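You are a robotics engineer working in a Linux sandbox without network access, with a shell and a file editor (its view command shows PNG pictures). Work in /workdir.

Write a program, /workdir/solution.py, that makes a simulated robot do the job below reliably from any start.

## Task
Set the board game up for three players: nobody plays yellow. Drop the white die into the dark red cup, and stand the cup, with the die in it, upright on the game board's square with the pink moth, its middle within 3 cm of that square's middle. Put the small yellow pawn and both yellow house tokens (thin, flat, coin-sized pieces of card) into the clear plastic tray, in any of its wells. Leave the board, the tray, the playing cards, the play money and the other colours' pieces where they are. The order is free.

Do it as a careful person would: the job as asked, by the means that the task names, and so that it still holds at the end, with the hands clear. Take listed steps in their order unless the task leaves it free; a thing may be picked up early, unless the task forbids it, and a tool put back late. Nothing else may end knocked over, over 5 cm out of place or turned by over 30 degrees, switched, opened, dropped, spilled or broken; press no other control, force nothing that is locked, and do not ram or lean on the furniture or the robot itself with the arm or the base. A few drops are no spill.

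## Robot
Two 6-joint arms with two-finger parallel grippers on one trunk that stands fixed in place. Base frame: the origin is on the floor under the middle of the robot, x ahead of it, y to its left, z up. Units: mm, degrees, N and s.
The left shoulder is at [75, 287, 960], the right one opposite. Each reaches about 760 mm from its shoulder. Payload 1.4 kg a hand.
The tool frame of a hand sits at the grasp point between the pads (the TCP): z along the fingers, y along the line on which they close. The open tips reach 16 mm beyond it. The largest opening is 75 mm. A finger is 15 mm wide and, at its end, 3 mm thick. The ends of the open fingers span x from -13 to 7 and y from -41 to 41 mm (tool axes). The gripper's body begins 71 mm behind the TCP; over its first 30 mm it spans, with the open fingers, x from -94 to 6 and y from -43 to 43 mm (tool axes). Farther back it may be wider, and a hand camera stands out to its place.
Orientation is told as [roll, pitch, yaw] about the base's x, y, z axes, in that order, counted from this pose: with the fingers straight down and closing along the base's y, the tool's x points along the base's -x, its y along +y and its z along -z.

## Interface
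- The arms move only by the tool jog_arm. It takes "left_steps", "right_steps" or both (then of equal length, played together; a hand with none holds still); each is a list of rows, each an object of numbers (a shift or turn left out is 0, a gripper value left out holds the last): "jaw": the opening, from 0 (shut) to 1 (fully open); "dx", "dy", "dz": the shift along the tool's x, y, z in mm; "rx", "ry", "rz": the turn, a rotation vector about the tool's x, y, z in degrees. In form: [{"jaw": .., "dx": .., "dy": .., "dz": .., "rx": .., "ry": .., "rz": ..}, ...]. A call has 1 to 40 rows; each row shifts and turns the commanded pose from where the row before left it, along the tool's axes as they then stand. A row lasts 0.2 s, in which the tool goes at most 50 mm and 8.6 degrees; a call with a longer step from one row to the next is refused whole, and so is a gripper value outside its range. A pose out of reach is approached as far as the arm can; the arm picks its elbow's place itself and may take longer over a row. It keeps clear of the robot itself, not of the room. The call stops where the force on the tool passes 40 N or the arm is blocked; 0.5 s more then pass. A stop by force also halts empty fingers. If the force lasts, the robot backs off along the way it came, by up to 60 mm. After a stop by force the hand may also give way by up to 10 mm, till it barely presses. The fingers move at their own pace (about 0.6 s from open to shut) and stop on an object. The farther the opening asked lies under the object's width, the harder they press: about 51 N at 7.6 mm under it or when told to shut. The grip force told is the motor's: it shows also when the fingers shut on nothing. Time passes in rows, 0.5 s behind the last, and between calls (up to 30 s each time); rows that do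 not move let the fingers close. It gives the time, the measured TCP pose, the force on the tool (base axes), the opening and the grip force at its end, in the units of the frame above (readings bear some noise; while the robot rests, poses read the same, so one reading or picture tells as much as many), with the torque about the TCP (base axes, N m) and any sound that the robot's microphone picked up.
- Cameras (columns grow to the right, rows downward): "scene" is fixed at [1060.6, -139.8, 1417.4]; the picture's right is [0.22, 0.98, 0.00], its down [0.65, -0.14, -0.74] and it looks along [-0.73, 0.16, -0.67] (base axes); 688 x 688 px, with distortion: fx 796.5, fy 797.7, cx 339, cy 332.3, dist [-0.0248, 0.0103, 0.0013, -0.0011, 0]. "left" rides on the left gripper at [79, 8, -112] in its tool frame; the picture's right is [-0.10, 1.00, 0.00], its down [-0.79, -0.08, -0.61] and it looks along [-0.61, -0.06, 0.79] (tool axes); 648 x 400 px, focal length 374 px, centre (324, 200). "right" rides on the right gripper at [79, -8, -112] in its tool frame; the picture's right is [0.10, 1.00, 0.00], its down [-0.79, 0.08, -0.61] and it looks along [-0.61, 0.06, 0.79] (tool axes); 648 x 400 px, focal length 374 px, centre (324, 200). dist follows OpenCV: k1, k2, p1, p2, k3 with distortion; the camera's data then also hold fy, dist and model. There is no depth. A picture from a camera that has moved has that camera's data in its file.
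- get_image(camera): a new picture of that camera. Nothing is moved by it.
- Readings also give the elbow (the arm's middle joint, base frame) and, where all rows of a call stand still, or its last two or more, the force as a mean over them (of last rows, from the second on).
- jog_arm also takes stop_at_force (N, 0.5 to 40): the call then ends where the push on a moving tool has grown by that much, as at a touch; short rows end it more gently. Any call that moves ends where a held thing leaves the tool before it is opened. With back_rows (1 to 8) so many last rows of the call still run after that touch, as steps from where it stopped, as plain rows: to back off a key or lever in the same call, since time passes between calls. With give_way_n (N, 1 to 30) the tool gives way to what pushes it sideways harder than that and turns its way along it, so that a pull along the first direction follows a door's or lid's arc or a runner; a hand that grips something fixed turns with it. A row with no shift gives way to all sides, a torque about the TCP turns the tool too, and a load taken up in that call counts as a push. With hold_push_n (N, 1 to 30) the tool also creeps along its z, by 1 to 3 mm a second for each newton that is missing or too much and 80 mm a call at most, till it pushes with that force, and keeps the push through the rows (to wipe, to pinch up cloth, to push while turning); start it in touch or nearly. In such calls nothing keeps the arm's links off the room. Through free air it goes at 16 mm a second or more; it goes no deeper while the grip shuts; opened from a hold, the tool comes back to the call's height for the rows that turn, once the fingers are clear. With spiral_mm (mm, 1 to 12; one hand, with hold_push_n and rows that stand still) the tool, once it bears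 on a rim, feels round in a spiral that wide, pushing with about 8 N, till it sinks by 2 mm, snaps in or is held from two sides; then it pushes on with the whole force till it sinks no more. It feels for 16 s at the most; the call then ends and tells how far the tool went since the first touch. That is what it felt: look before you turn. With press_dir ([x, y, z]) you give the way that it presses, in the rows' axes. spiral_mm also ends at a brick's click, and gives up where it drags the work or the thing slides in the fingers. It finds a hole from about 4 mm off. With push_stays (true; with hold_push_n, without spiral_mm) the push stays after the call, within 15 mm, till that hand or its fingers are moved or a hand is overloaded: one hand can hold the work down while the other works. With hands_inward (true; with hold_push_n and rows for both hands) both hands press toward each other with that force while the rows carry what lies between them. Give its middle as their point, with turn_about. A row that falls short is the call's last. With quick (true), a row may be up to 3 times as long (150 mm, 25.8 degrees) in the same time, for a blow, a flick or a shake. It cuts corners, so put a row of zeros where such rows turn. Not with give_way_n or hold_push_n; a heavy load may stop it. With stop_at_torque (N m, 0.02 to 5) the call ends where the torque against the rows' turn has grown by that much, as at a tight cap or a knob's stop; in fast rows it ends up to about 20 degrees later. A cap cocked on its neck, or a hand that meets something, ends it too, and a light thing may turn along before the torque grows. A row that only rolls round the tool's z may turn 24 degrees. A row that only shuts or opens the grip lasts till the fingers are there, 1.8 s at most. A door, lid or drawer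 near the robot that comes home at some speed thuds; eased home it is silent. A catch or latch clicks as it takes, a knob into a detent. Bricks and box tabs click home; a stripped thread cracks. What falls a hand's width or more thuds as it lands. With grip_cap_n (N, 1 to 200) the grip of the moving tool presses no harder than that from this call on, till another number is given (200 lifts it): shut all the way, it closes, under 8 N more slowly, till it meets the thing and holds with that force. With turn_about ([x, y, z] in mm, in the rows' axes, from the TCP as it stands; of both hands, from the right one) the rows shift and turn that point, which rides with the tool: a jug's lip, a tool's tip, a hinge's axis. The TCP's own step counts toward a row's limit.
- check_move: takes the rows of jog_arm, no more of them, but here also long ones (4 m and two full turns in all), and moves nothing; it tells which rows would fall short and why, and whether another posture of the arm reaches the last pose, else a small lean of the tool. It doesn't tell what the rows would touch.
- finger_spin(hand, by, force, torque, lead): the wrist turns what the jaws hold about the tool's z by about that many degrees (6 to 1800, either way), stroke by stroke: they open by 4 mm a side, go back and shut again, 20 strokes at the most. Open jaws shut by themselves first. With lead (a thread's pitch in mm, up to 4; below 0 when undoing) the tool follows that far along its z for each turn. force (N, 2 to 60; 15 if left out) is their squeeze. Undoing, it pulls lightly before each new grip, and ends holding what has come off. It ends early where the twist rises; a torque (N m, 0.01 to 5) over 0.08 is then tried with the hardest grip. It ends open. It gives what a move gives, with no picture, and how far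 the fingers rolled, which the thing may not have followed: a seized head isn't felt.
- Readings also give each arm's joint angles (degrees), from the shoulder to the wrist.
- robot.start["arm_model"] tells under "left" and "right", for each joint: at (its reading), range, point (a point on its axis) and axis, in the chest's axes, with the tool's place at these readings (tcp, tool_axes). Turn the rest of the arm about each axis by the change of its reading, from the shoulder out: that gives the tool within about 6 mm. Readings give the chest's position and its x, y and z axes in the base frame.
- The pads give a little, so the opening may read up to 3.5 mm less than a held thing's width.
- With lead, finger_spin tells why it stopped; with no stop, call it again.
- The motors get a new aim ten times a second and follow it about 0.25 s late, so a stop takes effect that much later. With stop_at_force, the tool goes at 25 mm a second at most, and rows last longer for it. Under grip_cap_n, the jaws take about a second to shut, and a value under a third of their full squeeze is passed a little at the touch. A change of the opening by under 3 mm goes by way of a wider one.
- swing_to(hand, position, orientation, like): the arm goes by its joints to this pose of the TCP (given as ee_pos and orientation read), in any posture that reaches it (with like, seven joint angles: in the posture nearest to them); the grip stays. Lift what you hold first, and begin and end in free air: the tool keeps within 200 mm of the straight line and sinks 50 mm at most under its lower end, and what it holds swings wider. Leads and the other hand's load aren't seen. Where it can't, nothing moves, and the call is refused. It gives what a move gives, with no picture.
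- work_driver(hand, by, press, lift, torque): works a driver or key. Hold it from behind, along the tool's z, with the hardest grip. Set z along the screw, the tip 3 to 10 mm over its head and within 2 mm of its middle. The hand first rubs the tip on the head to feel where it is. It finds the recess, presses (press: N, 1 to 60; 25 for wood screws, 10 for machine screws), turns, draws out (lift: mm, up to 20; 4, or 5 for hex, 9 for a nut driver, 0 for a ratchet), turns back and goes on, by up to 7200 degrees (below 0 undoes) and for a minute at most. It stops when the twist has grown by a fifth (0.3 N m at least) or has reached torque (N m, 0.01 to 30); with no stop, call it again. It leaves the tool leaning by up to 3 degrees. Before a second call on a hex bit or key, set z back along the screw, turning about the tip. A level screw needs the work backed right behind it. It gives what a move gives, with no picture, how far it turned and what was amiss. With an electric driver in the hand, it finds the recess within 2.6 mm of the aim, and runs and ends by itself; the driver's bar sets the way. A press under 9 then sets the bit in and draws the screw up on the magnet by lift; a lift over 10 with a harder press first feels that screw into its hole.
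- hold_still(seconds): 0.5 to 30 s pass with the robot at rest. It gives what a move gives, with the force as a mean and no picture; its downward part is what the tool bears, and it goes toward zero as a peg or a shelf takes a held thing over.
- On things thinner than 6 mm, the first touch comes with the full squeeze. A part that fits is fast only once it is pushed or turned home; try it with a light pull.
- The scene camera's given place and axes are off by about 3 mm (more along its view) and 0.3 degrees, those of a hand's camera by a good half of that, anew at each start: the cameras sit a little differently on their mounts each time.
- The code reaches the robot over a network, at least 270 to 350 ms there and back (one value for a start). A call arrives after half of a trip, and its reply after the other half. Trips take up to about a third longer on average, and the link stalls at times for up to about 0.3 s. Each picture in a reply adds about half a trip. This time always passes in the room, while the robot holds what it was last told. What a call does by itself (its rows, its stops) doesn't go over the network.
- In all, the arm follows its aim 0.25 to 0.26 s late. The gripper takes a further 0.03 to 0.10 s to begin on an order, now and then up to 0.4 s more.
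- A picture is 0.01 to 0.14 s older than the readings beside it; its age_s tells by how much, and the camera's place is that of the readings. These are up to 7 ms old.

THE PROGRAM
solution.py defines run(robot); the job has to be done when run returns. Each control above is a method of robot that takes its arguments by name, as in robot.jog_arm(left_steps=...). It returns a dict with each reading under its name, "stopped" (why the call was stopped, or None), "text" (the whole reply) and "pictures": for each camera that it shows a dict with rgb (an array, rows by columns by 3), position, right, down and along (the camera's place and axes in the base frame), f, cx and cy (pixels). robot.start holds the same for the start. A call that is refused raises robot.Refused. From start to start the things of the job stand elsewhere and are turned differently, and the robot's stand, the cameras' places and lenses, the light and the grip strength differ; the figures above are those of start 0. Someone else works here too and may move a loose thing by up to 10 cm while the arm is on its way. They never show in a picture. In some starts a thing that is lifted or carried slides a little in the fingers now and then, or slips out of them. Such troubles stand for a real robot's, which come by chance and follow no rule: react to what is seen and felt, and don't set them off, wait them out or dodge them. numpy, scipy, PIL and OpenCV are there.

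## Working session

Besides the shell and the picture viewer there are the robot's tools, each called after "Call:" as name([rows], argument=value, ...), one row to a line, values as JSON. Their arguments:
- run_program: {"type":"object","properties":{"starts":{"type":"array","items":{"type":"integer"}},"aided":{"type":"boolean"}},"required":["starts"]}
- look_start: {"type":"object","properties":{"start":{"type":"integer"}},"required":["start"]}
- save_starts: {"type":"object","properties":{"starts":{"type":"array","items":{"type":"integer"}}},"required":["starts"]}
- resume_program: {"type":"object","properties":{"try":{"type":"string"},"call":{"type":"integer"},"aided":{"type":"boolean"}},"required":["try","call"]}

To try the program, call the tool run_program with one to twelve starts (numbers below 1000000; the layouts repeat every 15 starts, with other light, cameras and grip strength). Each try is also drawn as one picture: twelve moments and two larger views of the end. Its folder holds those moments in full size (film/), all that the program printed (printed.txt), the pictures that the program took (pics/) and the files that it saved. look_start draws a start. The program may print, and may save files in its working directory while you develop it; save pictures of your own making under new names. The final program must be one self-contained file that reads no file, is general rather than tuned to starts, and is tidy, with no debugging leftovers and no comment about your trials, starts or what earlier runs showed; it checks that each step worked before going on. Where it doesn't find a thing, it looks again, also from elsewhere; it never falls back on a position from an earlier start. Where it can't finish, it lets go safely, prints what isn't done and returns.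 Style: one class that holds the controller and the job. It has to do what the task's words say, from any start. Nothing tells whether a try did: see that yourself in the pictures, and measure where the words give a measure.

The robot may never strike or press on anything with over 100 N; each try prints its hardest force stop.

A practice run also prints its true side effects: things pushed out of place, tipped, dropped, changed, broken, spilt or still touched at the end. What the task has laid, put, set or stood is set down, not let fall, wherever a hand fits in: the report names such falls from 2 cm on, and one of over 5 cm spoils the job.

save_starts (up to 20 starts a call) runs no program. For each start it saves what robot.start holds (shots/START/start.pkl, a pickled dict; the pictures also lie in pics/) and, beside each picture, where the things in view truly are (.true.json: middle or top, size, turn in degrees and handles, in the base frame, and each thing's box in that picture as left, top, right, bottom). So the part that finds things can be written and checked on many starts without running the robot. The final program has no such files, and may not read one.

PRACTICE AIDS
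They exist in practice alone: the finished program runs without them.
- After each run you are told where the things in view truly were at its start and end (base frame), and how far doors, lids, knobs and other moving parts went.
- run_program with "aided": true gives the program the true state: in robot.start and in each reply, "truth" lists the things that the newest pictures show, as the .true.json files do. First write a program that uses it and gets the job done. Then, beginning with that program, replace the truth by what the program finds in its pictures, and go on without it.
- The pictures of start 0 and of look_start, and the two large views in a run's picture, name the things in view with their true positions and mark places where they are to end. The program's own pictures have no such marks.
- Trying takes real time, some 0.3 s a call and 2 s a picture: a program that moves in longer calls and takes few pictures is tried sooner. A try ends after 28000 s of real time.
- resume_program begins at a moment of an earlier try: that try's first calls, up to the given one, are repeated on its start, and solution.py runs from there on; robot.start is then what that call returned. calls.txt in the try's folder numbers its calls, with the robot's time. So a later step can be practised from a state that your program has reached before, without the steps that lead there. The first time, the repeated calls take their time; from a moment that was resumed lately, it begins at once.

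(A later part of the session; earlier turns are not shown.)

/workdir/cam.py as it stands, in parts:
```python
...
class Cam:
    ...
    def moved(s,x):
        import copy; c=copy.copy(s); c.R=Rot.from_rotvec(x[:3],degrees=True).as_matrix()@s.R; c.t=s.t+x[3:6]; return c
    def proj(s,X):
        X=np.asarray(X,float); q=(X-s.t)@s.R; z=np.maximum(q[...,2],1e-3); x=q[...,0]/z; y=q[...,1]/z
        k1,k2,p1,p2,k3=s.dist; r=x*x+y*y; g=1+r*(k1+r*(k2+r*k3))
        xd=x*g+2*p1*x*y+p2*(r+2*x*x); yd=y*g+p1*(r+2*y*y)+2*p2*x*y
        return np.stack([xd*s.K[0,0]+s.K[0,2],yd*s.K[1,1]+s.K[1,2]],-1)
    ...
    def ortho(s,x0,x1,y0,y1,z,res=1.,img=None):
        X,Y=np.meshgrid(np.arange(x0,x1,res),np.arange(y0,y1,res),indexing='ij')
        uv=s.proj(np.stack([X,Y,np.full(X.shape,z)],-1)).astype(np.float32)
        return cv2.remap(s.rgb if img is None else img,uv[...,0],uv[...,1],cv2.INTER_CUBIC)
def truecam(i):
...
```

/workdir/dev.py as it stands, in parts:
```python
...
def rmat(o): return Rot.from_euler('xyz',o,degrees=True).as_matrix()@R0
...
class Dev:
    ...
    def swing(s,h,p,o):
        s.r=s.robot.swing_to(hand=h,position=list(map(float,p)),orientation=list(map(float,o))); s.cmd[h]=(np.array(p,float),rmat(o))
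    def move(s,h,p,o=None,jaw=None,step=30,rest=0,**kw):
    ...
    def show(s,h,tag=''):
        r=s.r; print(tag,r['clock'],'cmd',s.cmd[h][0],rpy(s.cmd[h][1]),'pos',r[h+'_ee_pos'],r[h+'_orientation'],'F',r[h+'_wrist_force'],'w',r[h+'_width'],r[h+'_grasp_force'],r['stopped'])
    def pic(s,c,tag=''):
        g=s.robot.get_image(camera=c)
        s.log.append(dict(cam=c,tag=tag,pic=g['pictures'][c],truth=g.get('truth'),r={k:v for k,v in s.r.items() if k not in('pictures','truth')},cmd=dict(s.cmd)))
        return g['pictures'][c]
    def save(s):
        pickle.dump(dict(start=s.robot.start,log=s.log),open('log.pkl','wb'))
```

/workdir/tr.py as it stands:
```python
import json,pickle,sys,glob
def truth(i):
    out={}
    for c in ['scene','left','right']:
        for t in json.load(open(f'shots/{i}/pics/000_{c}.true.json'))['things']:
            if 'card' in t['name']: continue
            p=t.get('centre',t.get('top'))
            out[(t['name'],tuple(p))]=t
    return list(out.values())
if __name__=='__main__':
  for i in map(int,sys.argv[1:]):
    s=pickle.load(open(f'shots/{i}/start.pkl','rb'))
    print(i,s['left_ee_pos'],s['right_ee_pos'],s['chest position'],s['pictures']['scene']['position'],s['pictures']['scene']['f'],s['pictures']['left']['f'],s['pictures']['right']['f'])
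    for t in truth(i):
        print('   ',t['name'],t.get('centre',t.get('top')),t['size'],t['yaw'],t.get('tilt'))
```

View /workdir/v/map.png

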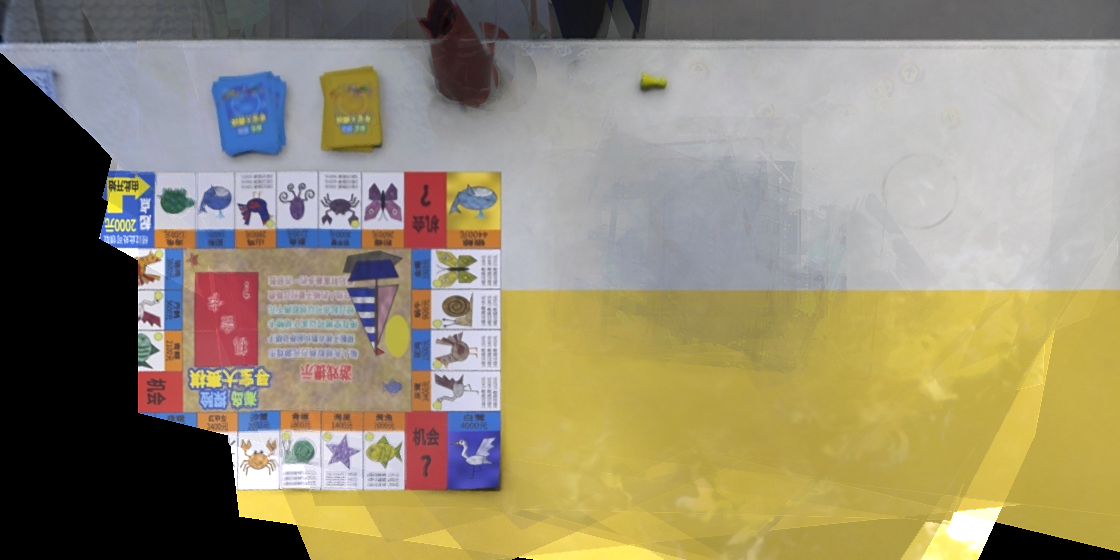

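```bash
cd /workdir; cat > a3.py <<'E'
from cam import *
import sys
from dev import rmat,rpy
M=cv2.imread('v/map.png')[...,::-1]
sift=cv2.SIFT_create(contrastThreshold=0.02)
g=lambda im:cv2.cvtColor(np.ascontiguousarray(im),cv2.COLOR_RGB2GRAY)
mask=np.zeros(M.shape[:2],np.uint8); mask[168:490,140:503]=1
k0,d0=sift.detectAndCompute(g(M),mask)
def solve(c,o):
    c0=c
    for it in range(2):
        im=c.ortho(340+o[0],900+o[0],-600+o[1],-50+o[1],741,img=cv2.GaussianBlur(c.rgb,(0,0),.7))
        k,d=sift.detectAndCompute(g(im),None)
        ms=[a for a,b in cv2.BFMatcher().knnMatch(d,d0,k=2) if a.distance<.8*b.distance]
        A=np.array([k[m.queryIdx].pt for m in ms]);B=np.array([k0[m.trainIdx].pt for m in ms])
        if len(A)<8: return None
        H,inl=cv2.findHomography(A,B,cv2.RANSAC,1.5); inl=inl.ravel()>0
        W=lambda P:np.c_[340+o[0]+P[:,1]-.25,-600+o[1]+P[:,0]-.25,np.full(len(P),741.)]
        uv=c.proj(W(A[inl])); X=W(B[inl])
        r=least_squares(lambda x:(c.moved(x).proj(X)-uv).ravel(),np.zeros(6),loss='soft_l1')
        c=c.moved(r.x)
    cov=np.linalg.inv(r.jac.T@r.jac)*r.fun.var()
    return c,inl.sum(),np.sqrt(np.diag(cov))
out=[]
for run in sys.argv[1:]:
    L=pickle.load(open(run+'/log.pkl','rb'))
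    m=[t for t in L['start']['truth'] if t['name']=='pink moth square'][0]['top']; o=np.array([50*round((m[0]-545)/50),50*round((m[1]+219)/50),0])
    print(run)
    for e in L['log']:
        h=e['cam']
        if h=='scene': continue
        c=Cam(e['pic']); s=solve(c,o)
        if s is None or s[1]<15: print('fail'); continue
        ct,n,sd=s
        dR=ct.R@c.R.T; p=np.array(e['r'][h+'_ee_pos']); pt=ct.t+dR@(p-c.t)
        print(p,np.array(e['r'][h+'_orientation']),np.array(e['r'][h+'_joint angles'])[[0,1,3,4,5,6]].round(),'dR',Rot.from_matrix(dR).as_rotvec(degrees=True),'dp',pt-p,n,sd[:3].max().round(2))
        out.append(dict(run=run,r=e['r'],dR=dR,dp=pt-p,sd=sd,h=h,model=L['start']['arm_model']))
pickle.dump(out,open('a3.pkl','wb'))
E
python3 a3.py runs/003_start{0,5,7}
```

```text
runs/003_start0
[ 331.1 -249.8  978.7] [-0.6  0.1 -0.3] [ 9. 10. 94. 76. 90. 10.] dR [ 2.4 -1.6  2.6] dp [2.9 0.9 0. ] 129 0.08
[ 473.  -250.7  954.8] [-0.5 -0.6 -0.2] [ 6. 46. 45. 88. 91.  7.] dR [ 1.7 -1.6  2.6] dp [ 3.6  2.1 -0.3] 381 0.04
[ 478.5 -249.1  877.5] [-0.5 -1.  -0.1] [ 6. 46. 63. 70. 91.  7.] dR [ 1.6 -1.3  2.5] dp [ 3.8  1.6 -0. ] 250 0.05
[ 527.3 -259.   876.1] [ 0.  -5.7 -0.2] [ 5. 55. 46. 73. 90.  5.] dR [ 1.5 -1.4  2.7] dp [3.2 0.8 0.4] 298 0.04
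[ 534.5 -259.   799.2] [  0.2 -10.1  -0.3] [ 5. 54. 65. 50. 91.  5.] dR [ 1.4 -1.5  2.9] dp [2.5 0.3 0.8] 169 0.04
[ 533.4 -300.1  795.8] [-0.3 -9.7 -0.2] [ 0. 54. 66. 50. 90.  0.] dR [ 1.2 -1.3  2.8] dp [2.8 0.  1.1] 152 0.06
[ 533.2 -260.   797.2] [ 0.2 -9.9  0.3] [ 5. 54. 66. 50. 90.  4.] dR [ 1.4 -1.3  2.7] dp [ 2.8 -0.9  1. ] 143 0.05
[ 535.2 -260.1  893.6] [  0.1 -19.9   0.2] [ 5. 39. 72. 49. 92.  4.] dR [ 0.9 -1.   2.8] dp [ 3.8 -1.8  2.8] 288 0.06
[ 494.2 -261.8  897.1] [-0.1 -9.9 29.4] [  6.  39.  70.  62.  86. -23.] dR [ 1.3 -1.8  2.5] dp [3.1 0.7 1.3] 315 0.04
[ 496.1 -257.3  897.9] [  0.6 -10.1 -29.5] [ 4. 39. 70. 62. 95. 33.] dR [ 1.6 -1.   2.9] dp [2.7 0.2 1.7] 429 0.04
[ 494.3 -259.2  902.1] [14.5 -1.  -0.3] [-0. 50. 52. 77. 76.  0.] dR [ 1.5 -2.6  2.5] dp [3.4 0.3 0.6] 324 0.03
[ 495.8 -260.6  902.8] [-14.7  -0.9   0. ] [ 10.  55.  43.  84. 105.  10.] dR [ 2.1 -0.6  2.1] dp [ 3.5 -0.1 -1.6] 342 0.04
[ 469.9 -260.   896.9] [-8.1  6.7 -0.8] [ 8. 55. 45. 88. 97.  8.] dR [ 2.4 -1.1  2.3] dp [ 4.4  2.  -2.3] 264 0.05
[ 468.5 -130.1  879.1] [-7.5 -7.2  1.7] [ 24.  48.  60.  69. 100.  22.] dR [ 2.1 -0.1  2.5] dp [ 2.4  0.9 -0.1] 284 0.04
[438.2 -61.8 872.3] [-6.9 -8.1  1.6] [ 33.  49.  59.  69. 100.  32.] dR [2.  0.3 2.4] dp [3.2 1.8 0.4] 164 0.05
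[ 414.5 -124.2  919.4] [-7.3 -8.2  1.2] [ 28.  34.  74.  68. 100.  27.] dR [ 1.8 -0.2  2.6] dp [ 2.2  4.  -0.2] 236 0.04
[ 411.1 -343.4  946. ] [-7.8 -7.1  1.1] [-3. 21. 87. 64. 97. -4.] dR [ 1.4 -1.5  2.8] dp [3.5 1.2 0.4] 225 0.04
[ 473.  -404.9  869.8] [-7.7 -7.8  1.2] [-11.  38.  78.  54.  96. -12.] dR [ 1.1 -1.6  2.9] dp [3.2 0.  1.3] 205 0.04
[ 490.4 -243.5  952.1] [-7.1 -8.2  1.7] [10. 42. 52. 78. 98.  8.] dR [ 1.7 -0.7  2.6] dp [4.4 0.4 0.6] 386 0.04
runs/003_start5
[ 332.9 -250.   979.3] [-0.5 -0.4  0. ] [ 9. 10. 93. 76. 91.  9.] dR [-1.9 -1.   3.5] dp [ 2.1  2.8 -2. ] 286 0.04
[ 428.7 -249.   952.4] [-0.4 -0.6  0. ] [ 7. 32. 69. 78. 90.  7.] dR [-2.  -0.7  3.5] dp [ 2.2  4.1 -1.2] 424 0.03
[ 433.  -249.   876.3] [-0.3 -0.9  0. ] [ 7. 35. 82. 62. 90.  7.] dR [-2.  -0.7  3.5] dp [ 1.9  3.5 -0.8] 322 0.03
[ 478.3 -258.4  873.5] [ 0.  -5.2 -0.1] [ 5. 41. 72. 62. 90.  5.] dR [-2.1 -0.5  3.3] dp [ 1.6  4.9 -0.9] 275 0.04
[ 491.9 -258.   806. ] [  0.3 -10.6  -0.1] [ 5. 44. 84. 42. 91.  5.] dR [-2.2 -0.5  3.1] dp [ 1.7  4.7 -0.8] 195 0.03
[ 492.  -299.7  803.8] [ -0.4 -10.3  -0.2] [ 0. 44. 84. 42. 90.  0.] dR [-2.  -0.2  3.2] dp [ 2.1  3.8 -1.4] 159 0.04
[ 490.2 -259.1  803.3] [  0.3 -10.2   0.1] [ 5. 44. 84. 42. 91.  5.] dR [-2.2 -0.5  2.9] dp [ 1.7  2.8 -0.6] 181 0.03
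[ 488.8 -259.3  893.6] [  0.2 -19.1   0. ] [ 6. 29. 88. 44. 92.  5.] dR [-2.8 -0.3  2.4] dp [ 1.7  2.9 -1.1] 334 0.04
[ 449.  -260.3  894.6] [ 0.  -9.4 29.6] [  7.  29.  87.  56.  86. -23.] dR [-2.3 -0.7  2.9] dp [ 1.5  3.1 -0.3] 375 0.04
[ 450.2 -257.8  896.3] [  0.1  -9.5 -29.5] [ 5. 29. 86. 57. 95. 34.] dR [-2.1 -0.2  3.3] dp [ 1.5  3.1 -1.7] 441 0.03
[ 448.8 -258.7  901.8] [14.7 -0.6 -0.2] [-0. 37. 74. 68. 75.  0.] dR [-2.  -1.1  3.4] dp [ 1.5  4.6 -2.6] 388 0.03
[ 449.5 -259.4  901.6] [-14.7  -0.2   0. ] [ 11.  41.  68.  74. 104.  11.] dR [-1.6 -0.   3.2] dp [ 3.9  2.2 -0. ] 387 0.04
[ 401.6 -258.2  901.5] [-0.5 14.  -0.3] [ 6. 41. 70. 82. 89.  6.] dR [-0.9 -0.2  3.9] dp [ 4.9  3.1 -0.7] 225 0.09
[ 399.3 -128.9  894.2] [-0.1  0.9  0.2] [24. 36. 77. 68. 90. 24.] dR [-1.6 -1.1  3.4] dp [ 3.1  1.7 -2.4] 263 0.04
[369.3 -58.9 900.9] [ 0.7 -0.2  0.2] [34. 36. 75. 68. 90. 34.] dR [-1.3 -1.3  3.2] dp [ 4.6  1.8 -0.9] 171 0.05
[ 350.2 -124.9  944.7] [ 0.3  0.2 -0.1] [28. 24. 84. 72. 90. 28.] dR [-1.8 -1.5  3.5] dp [ 2.5  4.  -3.1] 244 0.04
[ 348.5 -348.2  947.3] [-0.2  0.4 -0.2] [-8. 15. 96. 70. 90. -8.] dR [-1.4 -0.2  3.5] dp [ 1.9  1.9 -2.6] 243 0.04
[ 396.6 -396.2  849.7] [-0.4  0.2 -0.1] [-14.  32.  94.  54.  90. -14.] dR [-1.6  0.4  3.4] dp [1.5 4.7 0.4] 154 0.05
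[ 430.6 -251.1  950.1] [ 0.  -0.3  0.1] [ 7. 33. 68. 78. 90.  7.] dR [-1.8 -0.6  3.3] dp [ 2.7  2.4 -1.1] 470 0.04
runs/003_start7
[ 332.3 -250.7  978.6] [-0.5 -0.3  0.1] [ 9. 10. 94. 76. 91.  9.] dR [ 0.8  1.7 -3.3] dp [0.8 3.2 1.5] 92 0.07
[ 476.1 -205.2  951.3] [ 0.2 -2.3  0.2] [12. 47. 44. 86. 90. 12.] dR [ 0.8  2.1 -3.4] dp [ 3.1 -0.6  2.1] 273 0.05
[ 470.3 -206.3  866.1] [-0.3  0.3  0.1] [12. 48. 63. 70. 90. 12.] dR [ 0.6  2.7 -3.4] dp [2.9 0.  2.4] 183 0.06
[ 521.2 -212.6  873.6] [ 0.4 -5.7 -0.1] [10. 55. 47. 72. 91. 10.] dR [ 1.5  2.3 -3. ] dp [0.5 0.7 1.2] 274 0.05
[ 531.7 -212.9  797.6] [ 0.4 -9.9 -0.1] [10. 56. 63. 51. 91. 10.] dR [ 1.9  2.4 -3. ] dp [-0.2 -0.5 -0.4] 151 0.05
[ 528.2 -253.7  794.4] [-0.2 -9.3 -0.2] [ 6. 54. 67. 50. 91.  6.] dR [ 1.5  2.8 -3.1] dp [0.3 1.1 0.8] 151 0.08
[ 532.4 -211.8  804.4] [  0.6 -10.9   0.2] [10. 54. 64. 50. 91. 10.] dR [ 1.7  2.6 -3. ] dp [ 0.6 -1.5  0.8] 170 0.06
[ 533.2 -214.3  895.9] [  0.5 -19.9   0. ] [10. 40. 70. 51. 93. 10.] dR [ 1.8  2.6 -2.8] dp [ 0.  -0.9 -1. ] 258 0.05
[ 489.5 -216.6  894.8] [ 0.  -9.8 29.4] [ 12.  40.  69.  62.  87. -18.] dR [ 1.   2.7 -3.3] dp [-1.7 -1.1  1.2] 275 0.04
[ 491.4 -210.8  897.1] [  0.4 -10.1 -29.5] [10. 40. 69. 63. 96. 39.] dR [ 1.4  2.3 -2.9] dp [2.2 1.3 0.8] 314 0.05
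[ 490.4 -213.9  903.5] [14.7 -0.8 -0.1] [ 5. 49. 54. 75. 75.  6.] dR [ 1.   2.9 -3.1] dp [1.8 1.3 4.2] 285 0.05
[ 496.5 -212.8  901.7] [-14.   -2.6   0.2] [ 15.  57.  38.  86. 104.  15.] dR [ 1.   1.5 -3.5] dp [ 2.7 -0.4  0.4] 295 0.04
[ 488.9 -212.5  894.7] [-13.   -0.2  -0.2] [ 15.  57.  40.  86. 103.  15.] dR [ 0.6  1.4 -3.3] dp [ 2.4  2.3 -0.4] 227 0.06
[479.4 -86.8 868.6] [-13.3 -12.8   3.6] [ 31.  54.  50.  70. 108.  28.] dR [ 0.5  1.8 -3. ] dp [ 0.8 -3.7 -1.7] 247 0.04
[452.1 -18.8 850.5] [-12.9 -13.3   3.5] [ 39.  61.  41.  74. 108.  36.] dR [ 0.1  2.  -3.2] dp [ 2.9 -5.5 -1.3] 125 0.06
[419.5 -76.4 899.5] [-13.6 -12.7   3.2] [ 36.  41.  66.  69. 108.  34.] dR [ 0.1  1.8 -3. ] dp [ 1.2 -2.6 -1.9] 198 0.04
[ 422.5 -294.8  951.9] [-13.8 -12.9   3.1] [  7.  18.  90.  60. 105.   4.] dR [ 1.8  1.5 -2.9] dp [ 0.1  2.9 -1. ] 211 0.05
[ 491.4 -361.4  885.1] [-13.6 -13.4   3.1] [ -3.  35.  81.  49. 102.  -6.] dR [ 2.2  1.5 -2.7] dp [ 0.6  5.  -0.4] 212 0.06
[ 497.8 -192.   954.3] [-12.8 -13.6   3.4] [ 18.  44.  50.  76. 106.  15.] dR [ 1.2  1.9 -3. ] dp [ 0.5 -0.3 -0.9] 341 0.04
```

```bash
cd /workdir; cat > a4.py <<'E'
from cam import *
from dev import rmat,rpy
np.set_printoptions(precision=2)
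D=pickle.load(open('a3.pkl','rb'))
J=[0,1,3,4,5,6]
def fk(m,q):
    R=np.eye(3);t=np.zeros(3);ax=[];pt=[]
    for j in J:
        a=np.array(m['axis'][j]);a/=np.linalg.norm(a);p=np.array(m['point'][j])
        ax.append(R@a);pt.append(R@p+t)
        Rj=Rot.from_rotvec(a*(q[j]-m['at'][j]),degrees=True).as_matrix()
        t=t+R@(p-Rj@p);R=R@Rj
    return R@np.array(m['tcp'])+t+[0,0,960],R@np.array(m['tool_axes']).T,np.array(ax),np.array(pt)+[0,0,960]
for run in sorted({d['run'] for d in D}):
    E=[d for d in D if d['run']==run]; A=[];b=[];fe=[]
    for d in E:
        h=d['h'];p,R,ax,pt=fk(d['model'][h],d['r'][h+'_joint angles'])
        fe.append(np.r_[p-d['r'][h+'_ee_pos'],Rot.from_matrix(R@rmat(d['r'][h+'_orientation']).T).as_rotvec(degrees=True)])
        Jj=np.r_[ax.T,np.cross(ax,p-pt).T*np.pi/180]
        Jt=np.block([[R,np.zeros((3,3))],[np.zeros((3,3)),R]])
        Jb=np.block([[np.eye(3),np.zeros((3,3))],[np.cross(np.eye(3),p-[60,-300,920]).T*np.pi/180,np.eye(3)]])
        tq=np.array([np.dot(np.cross((p+pt[3])/2-pt[k],[0,0,-1]),ax[k]) for k in range(6)])/300
        A.append(np.c_[Jj,Jt,Jb,Jj*tq]);b.append(np.r_[Rot.from_matrix(d['dR']).as_rotvec(degrees=True),d['dp']])
    A=np.array(A);b=np.array(b);w=np.array([5,5,5,1,1,1.])
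    print(run,'fk err',np.abs(fe).max(0))
    for name,cols in [('tool',range(6,12)),('base',range(12,18)),('joint',range(6)),('joint+tool',range(12)),('j+t+sag',[*range(12),*range(18,24)]),('j+t+b',range(18)),('all',range(24))]:
        cols=list(cols);a=(A[:,:,cols]*w[:,None]).reshape(-1,len(cols))
        x=np.linalg.lstsq(np.r_[a,np.eye(len(cols))*.1],np.r_[(b*w).ravel(),np.zeros(len(cols))],rcond=None)[0]
        print('  ',name,(A[:,:,cols]@x-b).std(0),x if name in('joint+tool','j+t+sag') else '')
E
python3 a4.py
```

```text
runs/003_start0 fk err [0.59 0.56 0.46 0.11 0.08 0.12]
   tool [0.37 0.62 0.24 0.61 1.27 0.79] 
   base [0.4  0.66 0.2  3.16 3.84 2.21] 
   joint [0.16 0.23 0.13 0.79 0.97 0.88] 
   joint+tool [0.16 0.21 0.13 0.63 1.01 0.75] [-0.63 -0.51  0.99 -2.11 -2.07 -1.57  0.25  0.01 -1.56  1.27 -0.02 -1.69]
   j+t+sag [0.14 0.12 0.12 0.66 0.94 0.32] [-0.65 -1.93  2.97 -1.67 -2.15 -1.58  0.36  0.11 -1.59  1.06  0.02  0.84 -0.    0.79 -2.56  4.97  2.11  1.97]
   j+t+b [0.16 0.21 0.12 0.58 1.01 0.47] 
   all [0.14 0.11 0.12 0.57 0.93 0.3 ] 
runs/003_start5 fk err [0.59 0.49 0.56 0.09 0.09 0.1 ]
   tool [0.24 0.49 0.15 1.22 1.05 1.06] 
   base [0.41 0.46 0.31 4.57 1.93 2.2 ] 
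   joint [0.23 0.18 0.14 1.77 1.44 0.87] 
   joint+tool [0.19 0.16 0.14 1.03 1.07 0.83] [ 0.74 -0.21  0.76 -0.69  1.89  0.11 -0.07 -0.19 -2.78 -2.91  3.75 -0.69]
   j+t+sag [0.19 0.16 0.13 0.99 1.1  0.77] [ 0.73 -0.67 -0.09 -0.69  1.91  0.16 -0.1  -0.1  -2.84 -3.02  3.9  -0.03  0.    0.25  1.18 -0.09  1.21  3.47]
   j+t+b [0.16 0.16 0.13 0.69 0.91 0.64] 
   all [0.16 0.14 0.13 0.64 0.86 0.62] 
runs/003_start7 fk err [0.49 0.53 0.49 0.11 0.12 0.11]
   tool [0.64 0.3  0.33 1.2  2.44 1.56] 
   base [0.6  0.48 0.22 3.6  3.05 2.98] 
   joint [0.24 0.26 0.12 2.44 1.99 1.97] 
   joint+tool [0.23 0.26 0.12 0.85 1.98 1.05] [-0.82  0.67 -0.37  1.82 -1.34  2.1   0.01 -0.    0.43 -7.51  2.17 -2.71]
   j+t+sag [0.24 0.22 0.12 0.78 1.96 1.01] [-0.78  0.08 -2.19  1.85 -1.37  2.04  0.05  0.11  0.53 -7.41  1.96 -1.74 -0.    0.32  2.25  0.32 -0.55 -2.44]
   j+t+b [0.18 0.25 0.12 0.59 0.94 0.65] 
   all [0.19 0.17 0.12 0.58 0.88 0.51] 
```

```bash
cd /workdir; cat > solution.py <<'E'
import sys; sys.path.insert(0,'/workdir')
from dev import *
def run(robot):
    d=Dev(robot)
    h='right'
    d.swing(h,[330,-300,980],[0,0,0])
    d.move(h,[460,-330,850],[0,0,0],jaw=1)
    for o in [[0,-20,0],[0,-10,0],[0,-5,0],[0,0,0],[0,5,0],[5,0,0]]:
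        x=500 if o[1]<0 else 475
        d.move(h,[x,-330,785],o,rest=1); d.show(h,'hover')
        d.move(h,[x,-330,765],o,step=5,rest=1); d.show(h,'765'); 
        for z in (756,750,744):
            d.move(h,[x,-330,z],o,step=3,rest=2); d.show(h,'   '); 
            if z<756: d.pic(h)
        d.move(h,[x,-330,785],o,rest=1)
    o=[0,-5,0]
    d.move(h,[490,-330,785],o,rest=1)
    r=d.move(h,[490,-330,745],o,step=4,stop_at_force=5); d.show(h,'stop5'); print(r['text'][:200]); d.pic(h)
    r=robot.jog_arm(right_steps=[{'dz':-20},{'dz':0}]); d.r=r; d.show(h,'up20')
    r=robot.jog_arm(right_steps=[{'dz':0}]*15,hold_push_n=4); d.r=r; d.show(h,'push4'); print({k:v for k,v in r.items() if 'left' not in k and k not in('text','truth')}); d.pic(h)
    r=robot.jog_arm(right_steps=[{'dz':-20},{'dz':0}]); d.r=r; d.show(h,'up20')
    r=robot.jog_arm(right_steps=[{'dx':-30}]*8);d.r=r; d.show(h,'far');print({k:v for k,v in r.items() if 'left' not in k and k not in('text','truth')})
    d.save()
E
```

```text
(no output)
```

Call:
run_program(starts=[5], aided=true)

```text
start 5: the program ran to its end; ended at 79 s after 58 calls; force stops 0; side effects: none; picture: runs/004_start5/film.png
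truly, at the start (base frame, mm): die middle [338.0, -24.0, 746.0], turned -115.0 degrees; dice cup middle [400.0, -83.0, 778.0], turned 178.0 degrees; pink moth square top [495.0, -218.0, 741.0], turned -90.0 degrees; yellow pawn middle [375.0, 53.0, 745.0], turned -90.0 degrees; clear game tray middle [564.0, 93.0, 753.0], turned -12.0 degrees; yellow house token middle [375.0, 190.0, 740.0], turned -105.0 degrees; yellow house token middle [411.0, 344.0, 740.0], turned -18.0 degrees; yellow-backed silver whale card middle [403.0, -246.0, 746.0]; yellow-backed golden moth card middle [401.0, -247.0, 744.0]; yellow-backed night moth card middle [400.0, -247.0, 743.0]; yellow-backed red crane card middle [403.0, -248.0, 745.0]; yellow-backed sand crab card middle [398.0, -249.0, 742.0]; yellow-backed purple crab card middle [394.0, -249.0, 740.0]; yellow-backed turtle card middle [396.0, -251.0, 741.0]; yellow-backed speckled hen card middle [402.0, -250.0, 744.0]; yellow-backed starfish card middle [407.0, -253.0, 742.0]
truly, at the end (base frame, mm): die middle [338.0, -24.0, 746.0], turned -115.0 degrees; dice cup middle [400.0, -83.0, 778.0], turned 178.0 degrees; pink moth square top [480.0, -217.0, 741.0], turned -90.0 degrees; yellow pawn middle [375.0, 53.0, 745.0], turned -90.0 degrees; clear game tray middle [564.0, 93.0, 753.0], turned -12.0 degrees; yellow house token middle [375.0, 190.0, 740.0], turned -105.0 degrees; yellow house token middle [411.0, 344.0, 740.0], turned -18.0 degrees; game board middle [605.0, -299.0, 741.0]; blue-backed grey heron card middle [408.0, -344.0, 744.0]; blue-backed green carp card middle [408.0, -348.0, 745.0]; blue-backed golden pheasant card middle [407.0, -353.0, 745.0]; blue-backed green snail card middle [406.0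, -342.0, 742.0]; blue-backed golden carp card middle [405.0, -352.0, 746.0]; blue-backed blue whale card middle [403.0, -343.0, 741.0]; yellow-backed starfish card middle [407.0, -253.0, 742.0]; yellow-backed dark blue hen card middle [406.0, -254.0, 741.0]
750.] [5. 0. 0.] pos [479.6, -330.3, 758.5] [4.7, -0.9, 0.1] F [0.7, 0.1, 3.6] w 75.0 0.0 None
    64.8 cmd [ 475. -330.  744.] [5. 0. 0.] pos [479.7, -330.4, 758.1] [4.7, -0.9, 0.1] F [0.8, -0.3, 5.3] w 74.9 0.1 None
stop5 70.1 cmd [ 490. -330.  745.] [ 0. -5.  0.] pos [492.0, -330.8, 770.0] [0.3, -5.3, 0.1] F [0.9, -0.5, -1.1] w 75.0 0.0 stopped in row 6 (right hand): the force on the tool changed by as much as was asked; the commanded pose now lies on the row's line, as far along as the tool got
clock: 70.1
left_ee_pos: [281.3, 181.5, 1006.5]
left_orientation: [0.0, -0.4, 0.0]
left_wrist_force: [0.9, 0.7, 0.3]
left_wrist_torque: [0.0, 0.03, 0.02]
left_width: 75.2
left_grasp_force: 0.0
left_jo
up20 71.8 cmd [ 490. -330.  745.] [ 0. -5.  0.] pos [487.8, -329.9, 783.6] [0.4, -4.5, 0.1] F [-5.8, 0.2, -1.5] w 75.0 0.1 None
push4 75.6 cmd [ 490. -330.  745.] [ 0. -5.  0.] pos [498.4, -330.6, 757.5] [0.3, -6.2, 0.1] F [-5.2, -0.8, 3.7] w 75.0 0.1 None
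{'stopped': None, 'clock': 75.6, 'right_ee_pos': [498.4, -330.6, 757.5], 'right_orientation': [0.3, -6.2, 0.1], 'right_wrist_force': [-5.2, -0.8, 3.7], 'right_mean force': [-4.03, 0.02, 2.35], 'right_wrist_torque': [0.05, -0.04, 0.03], 'right_width': 75.0, 'right_grasp_force': 0.1, 'right_joint angles': [-3.8, 53.7, 0.0, 77.2, 42.9, 89.3, -4.0], 'right_elbow': [291.5, -317.1, 1115.3], "right joints allow a turn about the tool's z of": [120.0, -110.0], 'chest position': [-0.2, -0.1, 959.9], 'chest axes': [[1.0, 0.0, 0.0001], [0.0, 1.0, 0.0], [-0.0001, 0.0, 1.0]], 'pictures': {}}
up20 77.2 cmd [ 490. -330.  745.] [ 0. -5.  0.] pos [493.1, -330.3, 759.3] [0.4, -4.9, 0.1] F [2.5, -2.1, -1.9] w 75.0 0.1 None
far 78.6 cmd [ 490. -330.  745.] [ 0. -5.  0.] pos [574.6, -333.3, 780.3] [0.3, -6.5, 0.2] F [-4.4, -0.1, 1.3] w 75.0 0.1 None
{'stopped': None, 'clock': 78.6, 'right_ee_pos': [574.6, -333.3, 780.3], 'right_orientation': [0.3, -6.5, 0.2], 'right_wrist_force': [-4.4, -0.1, 1.3], 'right_wrist_torque': [-0.03, -0.05, 0.01], 'right_width': 75.0, 'right_grasp_force': 0.1, 'right_joint angles': [-3.6, 80.7, 0.0, 18.1, 74.6, 89.3, -3.7], 'right_elbow': [342.9, -319.4, 1003.1], 'right hand out of reach, approached as far as the arm can': "row 3 (row 3: the arm can't take that pose from this posture; short by 14.0 mm and 0.0 degrees)", "right joints allow a turn about the tool's z of": [120.0, -110.0], 'chest position': [-0.1, -0.1, 959.9], 'chest axes': [[1.0, 0.0, 0.0], [0.0, 1.0, 0.0], [0.0, 0.0, 1.0]], 'pictures': {}}
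```

```bash
cd /workdir; head -30 runs/004_start5/printed.txt; python3 a3.py runs/004_start5; python3 -c "
import cv2,numpy as np,glob
f=sorted(glob.glob('runs/004_start5/pics/*right.png'))[1:]
print(f)
ims=[cv2.imread(f[i]) for i in (1,7)]
cv2.imwrite('v/h.png',np.hstack(ims))"
```

```text
hover 5.2 cmd [ 500. -330.  785.] [  0. -20.   0.] pos [500.4, -329.0, 781.7] [0.0, -19.5, -0.1] F [4.5, 0.8, -1.1] w 75.0 0.1 None
765 7.0 cmd [ 500. -330.  765.] [  0. -20.   0.] pos [504.0, -330.0, 771.4] [-0.1, -20.7, -0.2] F [0.9, -0.4, 1.7] w 75.0 0.1 None
    8.8 cmd [ 500. -330.  756.] [  0. -20.   0.] pos [502.6, -330.3, 761.7] [-0.1, -20.6, -0.2] F [-1.0, 0.4, 2.3] w 75.0 0.0 None
    10.4 cmd [ 500. -330.  750.] [  0. -20.   0.] pos [504.1, -330.3, 758.6] [-0.1, -20.8, -0.2] F [-1.7, 0.4, 3.5] w 75.0 0.0 None
    12.5 cmd [ 500. -330.  744.] [  0. -20.   0.] pos [506.7, -330.0, 758.3] [0.1, -21.4, -0.2] F [-2.5, 0.8, 6.0] w 75.0 0.0 None
hover 15.8 cmd [ 500. -330.  785.] [  0. -10.   0.] pos [501.1, -329.4, 788.4] [0.2, -10.8, -0.1] F [-4.3, 0.0, 0.7] w 75.0 0.2 None
765 17.6 cmd [ 500. -330.  765.] [  0. -10.   0.] pos [503.7, -329.9, 771.4] [0.1, -11.1, -0.1] F [1.0, -0.4, 1.8] w 75.0 0.0 None
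    19.4 cmd [ 500. -330.  756.] [  0. -10.   0.] pos [503.7, -330.0, 761.5] [0.1, -11.1, -0.1] F [0.7, -0.1, 1.9] w 75.0 0.0 None
    21.1 cmd [ 500. -330.  750.] [  0. -10.   0.] pos [503.1, -329.5, 758.0] [0.2, -11.0, -0.1] F [-0.6, -0.8, 3.8] w 75.0 0.1 None
    23.1 cmd [ 500. -330.  744.] [  0. -10.   0.] pos [503.0, -329.6, 757.6] [0.1, -11.0, -0.1] F [-4.1, -1.0, 5.4] w 75.0 0.0 None
hover 26.2 cmd [ 500. -330.  785.] [ 0. -5.  0.] pos [501.1, -329.5, 786.8] [0.2, -5.8, -0.1] F [-9.9, 0.0, 0.6] w 75.0 0.0 None
765 28.0 cmd [ 500. -330.  765.] [ 0. -5.  0.] pos [503.3, -330.4, 770.8] [0.2, -5.9, -0.2] F [0.1, -0.5, 1.6] w 75.0 0.1 None
    29.8 cmd [ 500. -330.  756.] [ 0. -5.  0.] pos [503.7, -330.0, 762.6] [0.2, -5.9, -0.1] F [-0.4, -0.8, 1.1] w 75.0 0.1 None
    31.4 cmd [ 500. -330.  750.] [ 0. -5.  0.] pos [503.1, -329.9, 757.7] [0.3, -5.7, -0.1] F [1.2, -0.4, 2.9] w 75.0 0.1 None
    33.4 cmd [ 500. -330.  744.] [ 0. -5.  0.] pos [503.1, -330.3, 757.3] [0.3, -5.7, -0.2] F [0.0, 0.2, 4.8] w 75.0 0.0 None
hover 36.5 cmd [ 475. -330.  785.] [0. 0. 0.] pos [474.1, -329.8, 778.8] [0.5, 0.4, -0.3] F [8.6, -0.4, -1.8] w 75.0 0.1 None
765 38.3 cmd [ 475. -330.  765.] [0. 0. 0.] pos [479.3, -329.5, 771.0] [0.3, -0.8, -0.2] F [-1.1, -1.2, 1.8] w 75.0 0.0 None
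    40.1 cmd [ 475. -330.  756.] [0. 0. 0.] pos [478.8, -329.7, 761.8] [0.3, -0.8, -0.2] F [0.4, 0.1, 2.0] w 75.0 0.2 None
    41.7 cmd [ 475. -330.  750.] [0. 0. 0.] pos [478.9, -329.4, 756.9] [0.3, -0.9, -0.1] F [0.5, -0.2, 3.1] w 75.0 0.1 None
    43.8 cmd [ 475. -330.  744.] [0. 0. 0.] pos [479.0, -329.6, 756.6] [0.3, -0.9, -0.2] F [-0.5, -0.4, 4.4] w 75.0 0.1 None
hover 46.9 cmd [ 475. -330.  785.] [0. 5. 0.] pos [477.5, -329.9, 790.8] [0.1, 3.9, -0.1] F [-6.1, 0.3, 0.5] w 75.0 0.0 None
765 48.7 cmd [ 475. -330.  765.] [0. 5. 0.] pos [478.4, -330.2, 770.9] [0.1, 4.0, -0.1] F [-0.3, 0.4, 1.3] w 75.0 0.0 None
    50.5 cmd [ 475. -330.  756.] [0. 5. 0.] pos [477.8, -330.3, 761.0] [0.2, 4.2, -0.2] F [-0.3, -0.6, 1.6] w 75.0 0.1 None
    52.1 cmd [ 475. -330.  750.] [0. 5. 0.] pos [478.2, -330.1, 757.3] [0.2, 4.2, -0.1] F [0.0, 0.5, 2.7] w 75.0 0.0 None
    54.2 cmd [ 475. -330.  744.] [0. 5. 0.] pos [478.4, -330.0, 757.0] [0.2, 4.2, -0.1] F [-2.9, -0.2, 4.8] w 75.0 0.0 None
hover 57.5 cmd [ 475. -330.  785.] [5. 0. 0.] pos [473.0, -329.6, 778.7] [4.9, 0.8, 0.1] F [5.9, 0.0, -1.2] w 75.0 0.1 None
765 59.3 cmd [ 475. -330.  765.] [5. 0. 0.] pos [479.3, -330.4, 770.8] [4.7, -0.8, 0.1] F [-0.5, -0.4, 2.2] w 75.0 0.1 None
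    61.1 cmd [ 475. -330.  756.] [5. 0. 0.] pos [478.4, -330.2, 761.3] [4.7, -0.6, 0.1] F [-2.0, 0.8, 1.1] w 75.0 0.0 None
    62.7 cmd [ 475. -330.  750.] [5. 0. 0.] pos [479.6, -330.3, 758.5] [4.7, -0.9, 0.1] F [0.7, 0.1, 3.6] w 75.0 0.0 None
    64.8 cmd [ 475. -330.  744.] [5. 0. 0.] pos [479.7, -330.4, 758.1] [4.7, -0.9, 0.1] F [0.8, -0.3, 5.3] w 74.9 0.1 None
runs/004_start5
[ 504.1 -330.3  758.6] [ -0.1 -20.8  -0.2] [-4. 43. 98. 18. 89. -4.] dR [-2.5 -0.1  2.7] dp [1.2 4.6 0.1] 82 0.05
[ 506.7 -330.   758.3] [  0.1 -21.4  -0.2] [-4. 43. 98. 17. 88. -4.] dR [-2.6 -0.2  2.9] dp [-1.1  4.5  0.5] 81 0.07
[ 503.1 -329.5  758. ] [  0.2 -11.   -0.1] [-4. 50. 84. 35. 89. -4.] dR [-2.1  0.2  3.2] dp [ 3.5  2.5 -0.1] 75 0.1
[ 503.  -329.6  757.6] [  0.1 -11.   -0.1] [-4. 50. 84. 35. 89. -4.] dR [-2.2 -0.3  3.1] dp [3.5 2.8 0.1] 82 0.06
[ 503.1 -329.9  757.7] [ 0.3 -5.7 -0.1] [-4. 55. 74. 45. 89. -4.] dR [-1.8  0.4  3.4] dp [ 9.3  1.7 -0.2] 68 0.08
[ 503.1 -330.3  757.3] [ 0.3 -5.7 -0.2] [-4. 55. 74. 45. 89. -4.] dR [-1.8  0.2  3.4] dp [9.3 2.1 0.1] 81 0.08
[ 478.9 -329.4  756.9] [ 0.3 -0.9 -0.1] [-4. 55. 76. 48. 90. -4.] dR [-1.4  0.3  3.5] dp [12.8  1.8 -0.8] 61 0.07
[ 479.  -329.6  756.6] [ 0.3 -0.9 -0.2] [-4. 55. 76. 48. 90. -4.] dR [-1.6 -0.   3.5] dp [12.4  2.1 -0.2] 63 0.08
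[ 478.2 -330.1  757.3] [ 0.2  4.2 -0.1] [-4. 60. 67. 58. 90. -4.] dR [-1.5 -0.1  3.6] dp [14.7  1.5 -0.8] 51 0.14
[ 478.4 -330.   757. ] [ 0.2  4.2 -0.1] [-4. 60. 67. 57. 90. -4.] dR [-1.3  0.2  3.6] dp [14.6  1.2 -0.4] 48 0.17
[ 479.6 -330.3  758.5] [ 4.7 -0.9  0.1] [-5. 55. 75. 49. 85. -6.] dR [-1.4  0.1  3.8] dp [16.   3.2 -1.8] 65 0.06
[ 479.7 -330.4  758.1] [ 4.7 -0.9  0.1] [-6. 55. 75. 49. 85. -6.] dR [-1.6  0.1  3.7] dp [15.5  2.9 -0.5] 69 0.08
[ 492.  -330.8  770. ] [ 0.3 -5.3  0.1] [-4. 52. 78. 45. 89. -4.] dR [-2.  -0.2  3.3] dp [15.8  2.  -1.1] 87 0.06
[ 498.4 -330.6  757.5] [ 0.3 -6.2  0.1] [-4. 54. 77. 43. 89. -4.] dR [-1.8  0.2  3.4] dp [16.1  1.1 -0.3] 77 0.08
['runs/004_start5/pics/009_right.png', 'runs/004_start5/pics/011_right.png', 'runs/004_start5/pics/019_right.png', 'runs/004_start5/pics/021_right.png', 'runs/004_start5/pics/028_right.png', 'runs/004_start5/pics/031_right.png', 'runs/004_start5/pics/038_right.png', 'runs/004_start5/pics/040_right.png', 'runs/004_start5/pics/048_right.png', 'runs/004_start5/pics/050_right.png', 'runs/004_start5/pics/058_right.png', 'runs/004_start5/pics/060_right.png', 'runs/004_start5/pics/065_right.png', 'runs/004_start5/pics/069_right.png']
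```

View /workdir/v/h.png

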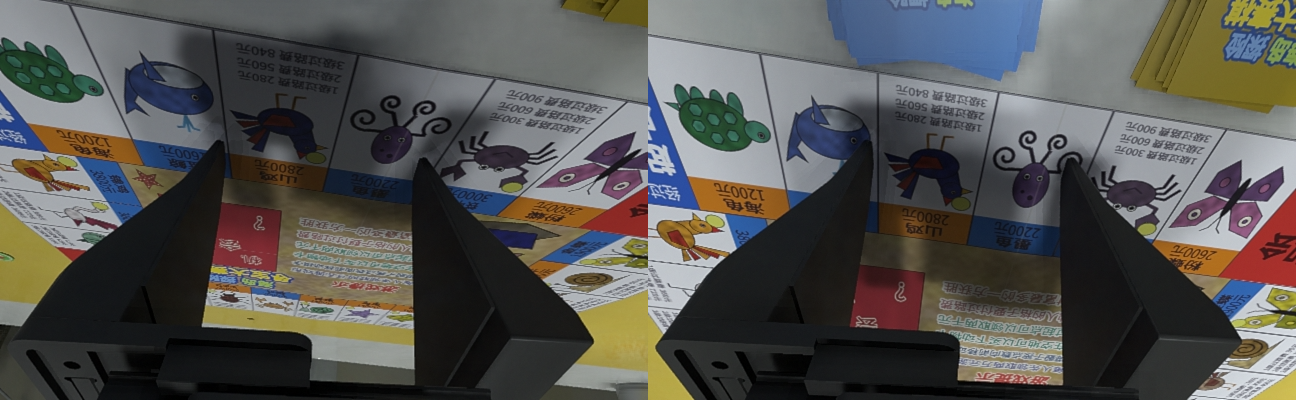

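```bash
cd /workdir; cat > a5.py <<'E'
from cam import *
from tr import truth
outs=[];singles=[]
for z in (766,741):
  ims=[]
  for i in range(15):
    c,o=truecam(i); t=[t for t in truth(i) if 'tray' in t['name']][0]
    a=np.radians(t['yaw']);u,v=np.meshgrid(np.arange(-115,115,.5),np.arange(-150,150,.5),indexing='ij')
    X=np.stack([t['centre'][0]+u*np.cos(a)-v*np.sin(a),t['centre'][1]+u*np.sin(a)+v*np.cos(a),np.full(u.shape,z)],-1)
    uv=c.proj(X).astype(np.float32); im=cv2.remap(c.rgb,uv[...,0],uv[...,1],cv2.INTER_CUBIC)
    g=np.log(im[...,:2].mean(-1).astype(np.float32)+5); ims.append(g-cv2.GaussianBlur(np.minimum(g,np.median(g)+.25),(0,0),30))
    if z==766 and i in(3,10): singles.append(im[...,::-1])
  outs.append(cv2.cvtColor((128+np.median(ims,0)*700).clip(0,255).astype(np.uint8),cv2.COLOR_GRAY2BGR))
cv2.imwrite('v/t.png',np.vstack([np.hstack(outs),np.hstack(singles)]))
E
python3 a5.py
```

```text
(no output)
```

View /workdir/v/t.png

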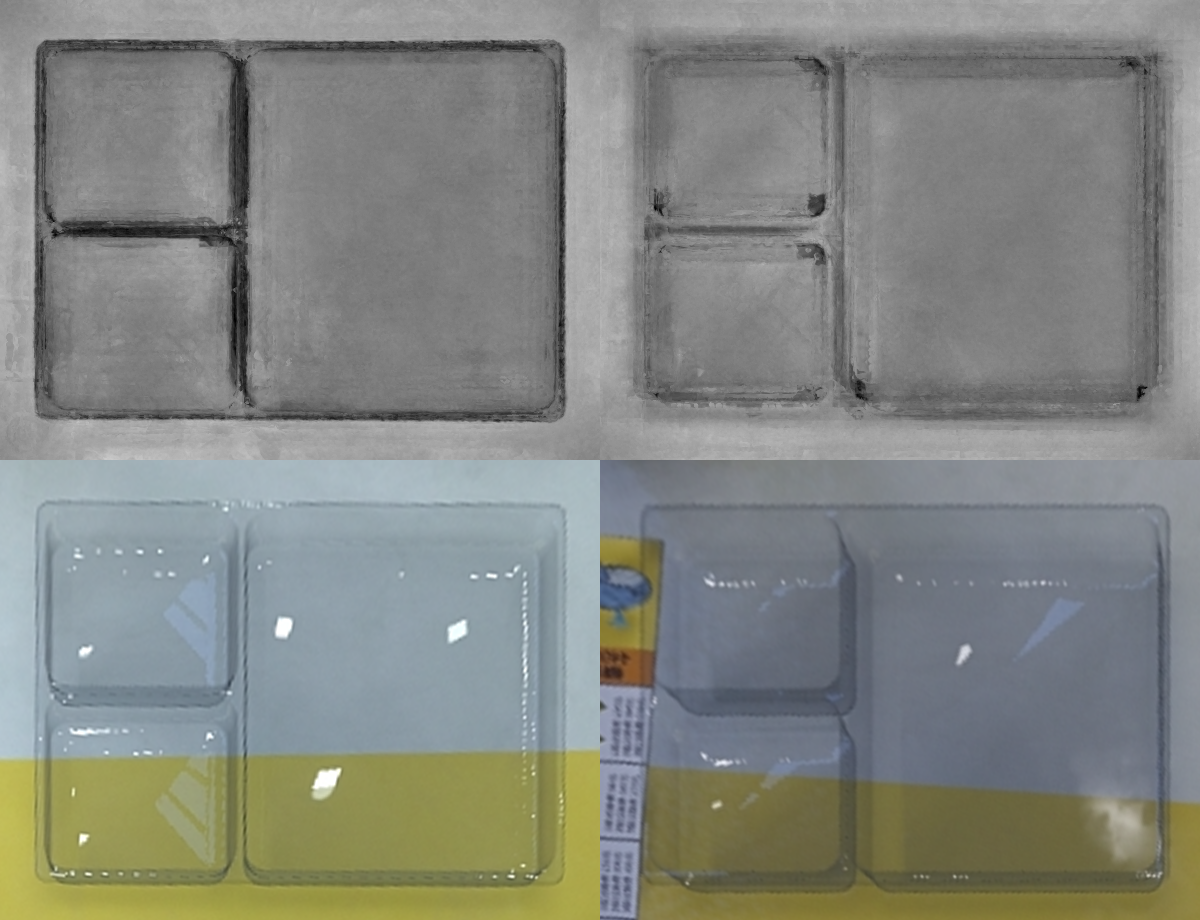

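```bash
cd /workdir; cat > a6.py <<'E'
from cam import *
from dev import rmat
from tr import truth
s=pickle.load(open('shots/9/start.pkl','rb'))
c=Cam(s['pictures']['left']); R=rmat(s['left_orientation']); p=np.array(s['left_ee_pos'])
print((c.t-p)@R, (R.T@c.R).round(3).tolist())
outs=[]
for y in(-37.5,37.5):
    z,x=np.meshgrid(np.arange(-90,30,.25),np.arange(-110,30,.25),indexing='ij')
    uv=c.proj(np.stack([x,np.full(x.shape,y),z],-1)@R.T+p).astype(np.float32)
    im=cv2.remap(c.rgb,uv[...,0],uv[...,1],cv2.INTER_CUBIC); im=((im/255.)**.45*330).clip(0,255).astype(np.uint8)[...,::-1].copy()
    for k in range(-100,30,20):
        cv2.line(im,((k+110)*4,0),((k+110)*4,480),(0,255,0),1); cv2.putText(im,str(k),((k+110)*4,12),0,.4,(0,0,255))
        cv2.line(im,(0,(k+90)*4),(560,(k+90)*4),(0,255,0),1); cv2.putText(im,str(k),(0,(k+90)*4),0,.4,(0,0,255))
    outs.append(im)
# side view from the scene camera
s=pickle.load(open('shots/14/start.pkl','rb')); c,_=truecam(14); R=rmat(s['right_orientation']); p=np.array(s['right_ee_pos'])
z,x=np.meshgrid(np.arange(-90,30,.25),np.arange(-110,30,.25),indexing='ij')
uv=c.proj(np.stack([x,np.full(x.shape,-42),z],-1)@R.T+p).astype(np.float32)
im=cv2.remap(c.rgb,uv[...,0],uv[...,1],cv2.INTER_CUBIC); a=((im/255.)**.45*330).clip(0,255).astype(np.uint8)[...,::-1].copy()
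s=pickle.load(open('shots/2/start.pkl','rb')); c,_=truecam(2); t=[t for t in truth(2) if 'cup' in t['name']][0]
im=cv2.resize(c.rgb,None,fx=6,fy=6,interpolation=cv2.INTER_CUBIC)[...,::-1].copy()
an=np.linspace(0,6.28,40)
for r,zz in((31.5,815),(24,740)):
    for u in c.proj(np.c_[t['centre'][0]+r*np.cos(an),t['centre'][1]+r*np.sin(an),np.full(40,zz)]): cv2.circle(im,tuple(((u+.5)*6).astype(int)),1,(0,255,0),-1)
u=(c.proj(t['centre'])*6).astype(int); b=im[u[1]-240:u[1]+240,u[0]-280:u[0]+280]
cv2.imwrite('v/t.png',np.vstack([np.hstack(outs),np.hstack([a,b])]))
E
python3 a6.py
```

```text
[  78.9    7.6 -113.3] [[-0.098, -0.786, -0.611], [0.995, -0.077, -0.061], [0.001, -0.614, 0.79]]
```

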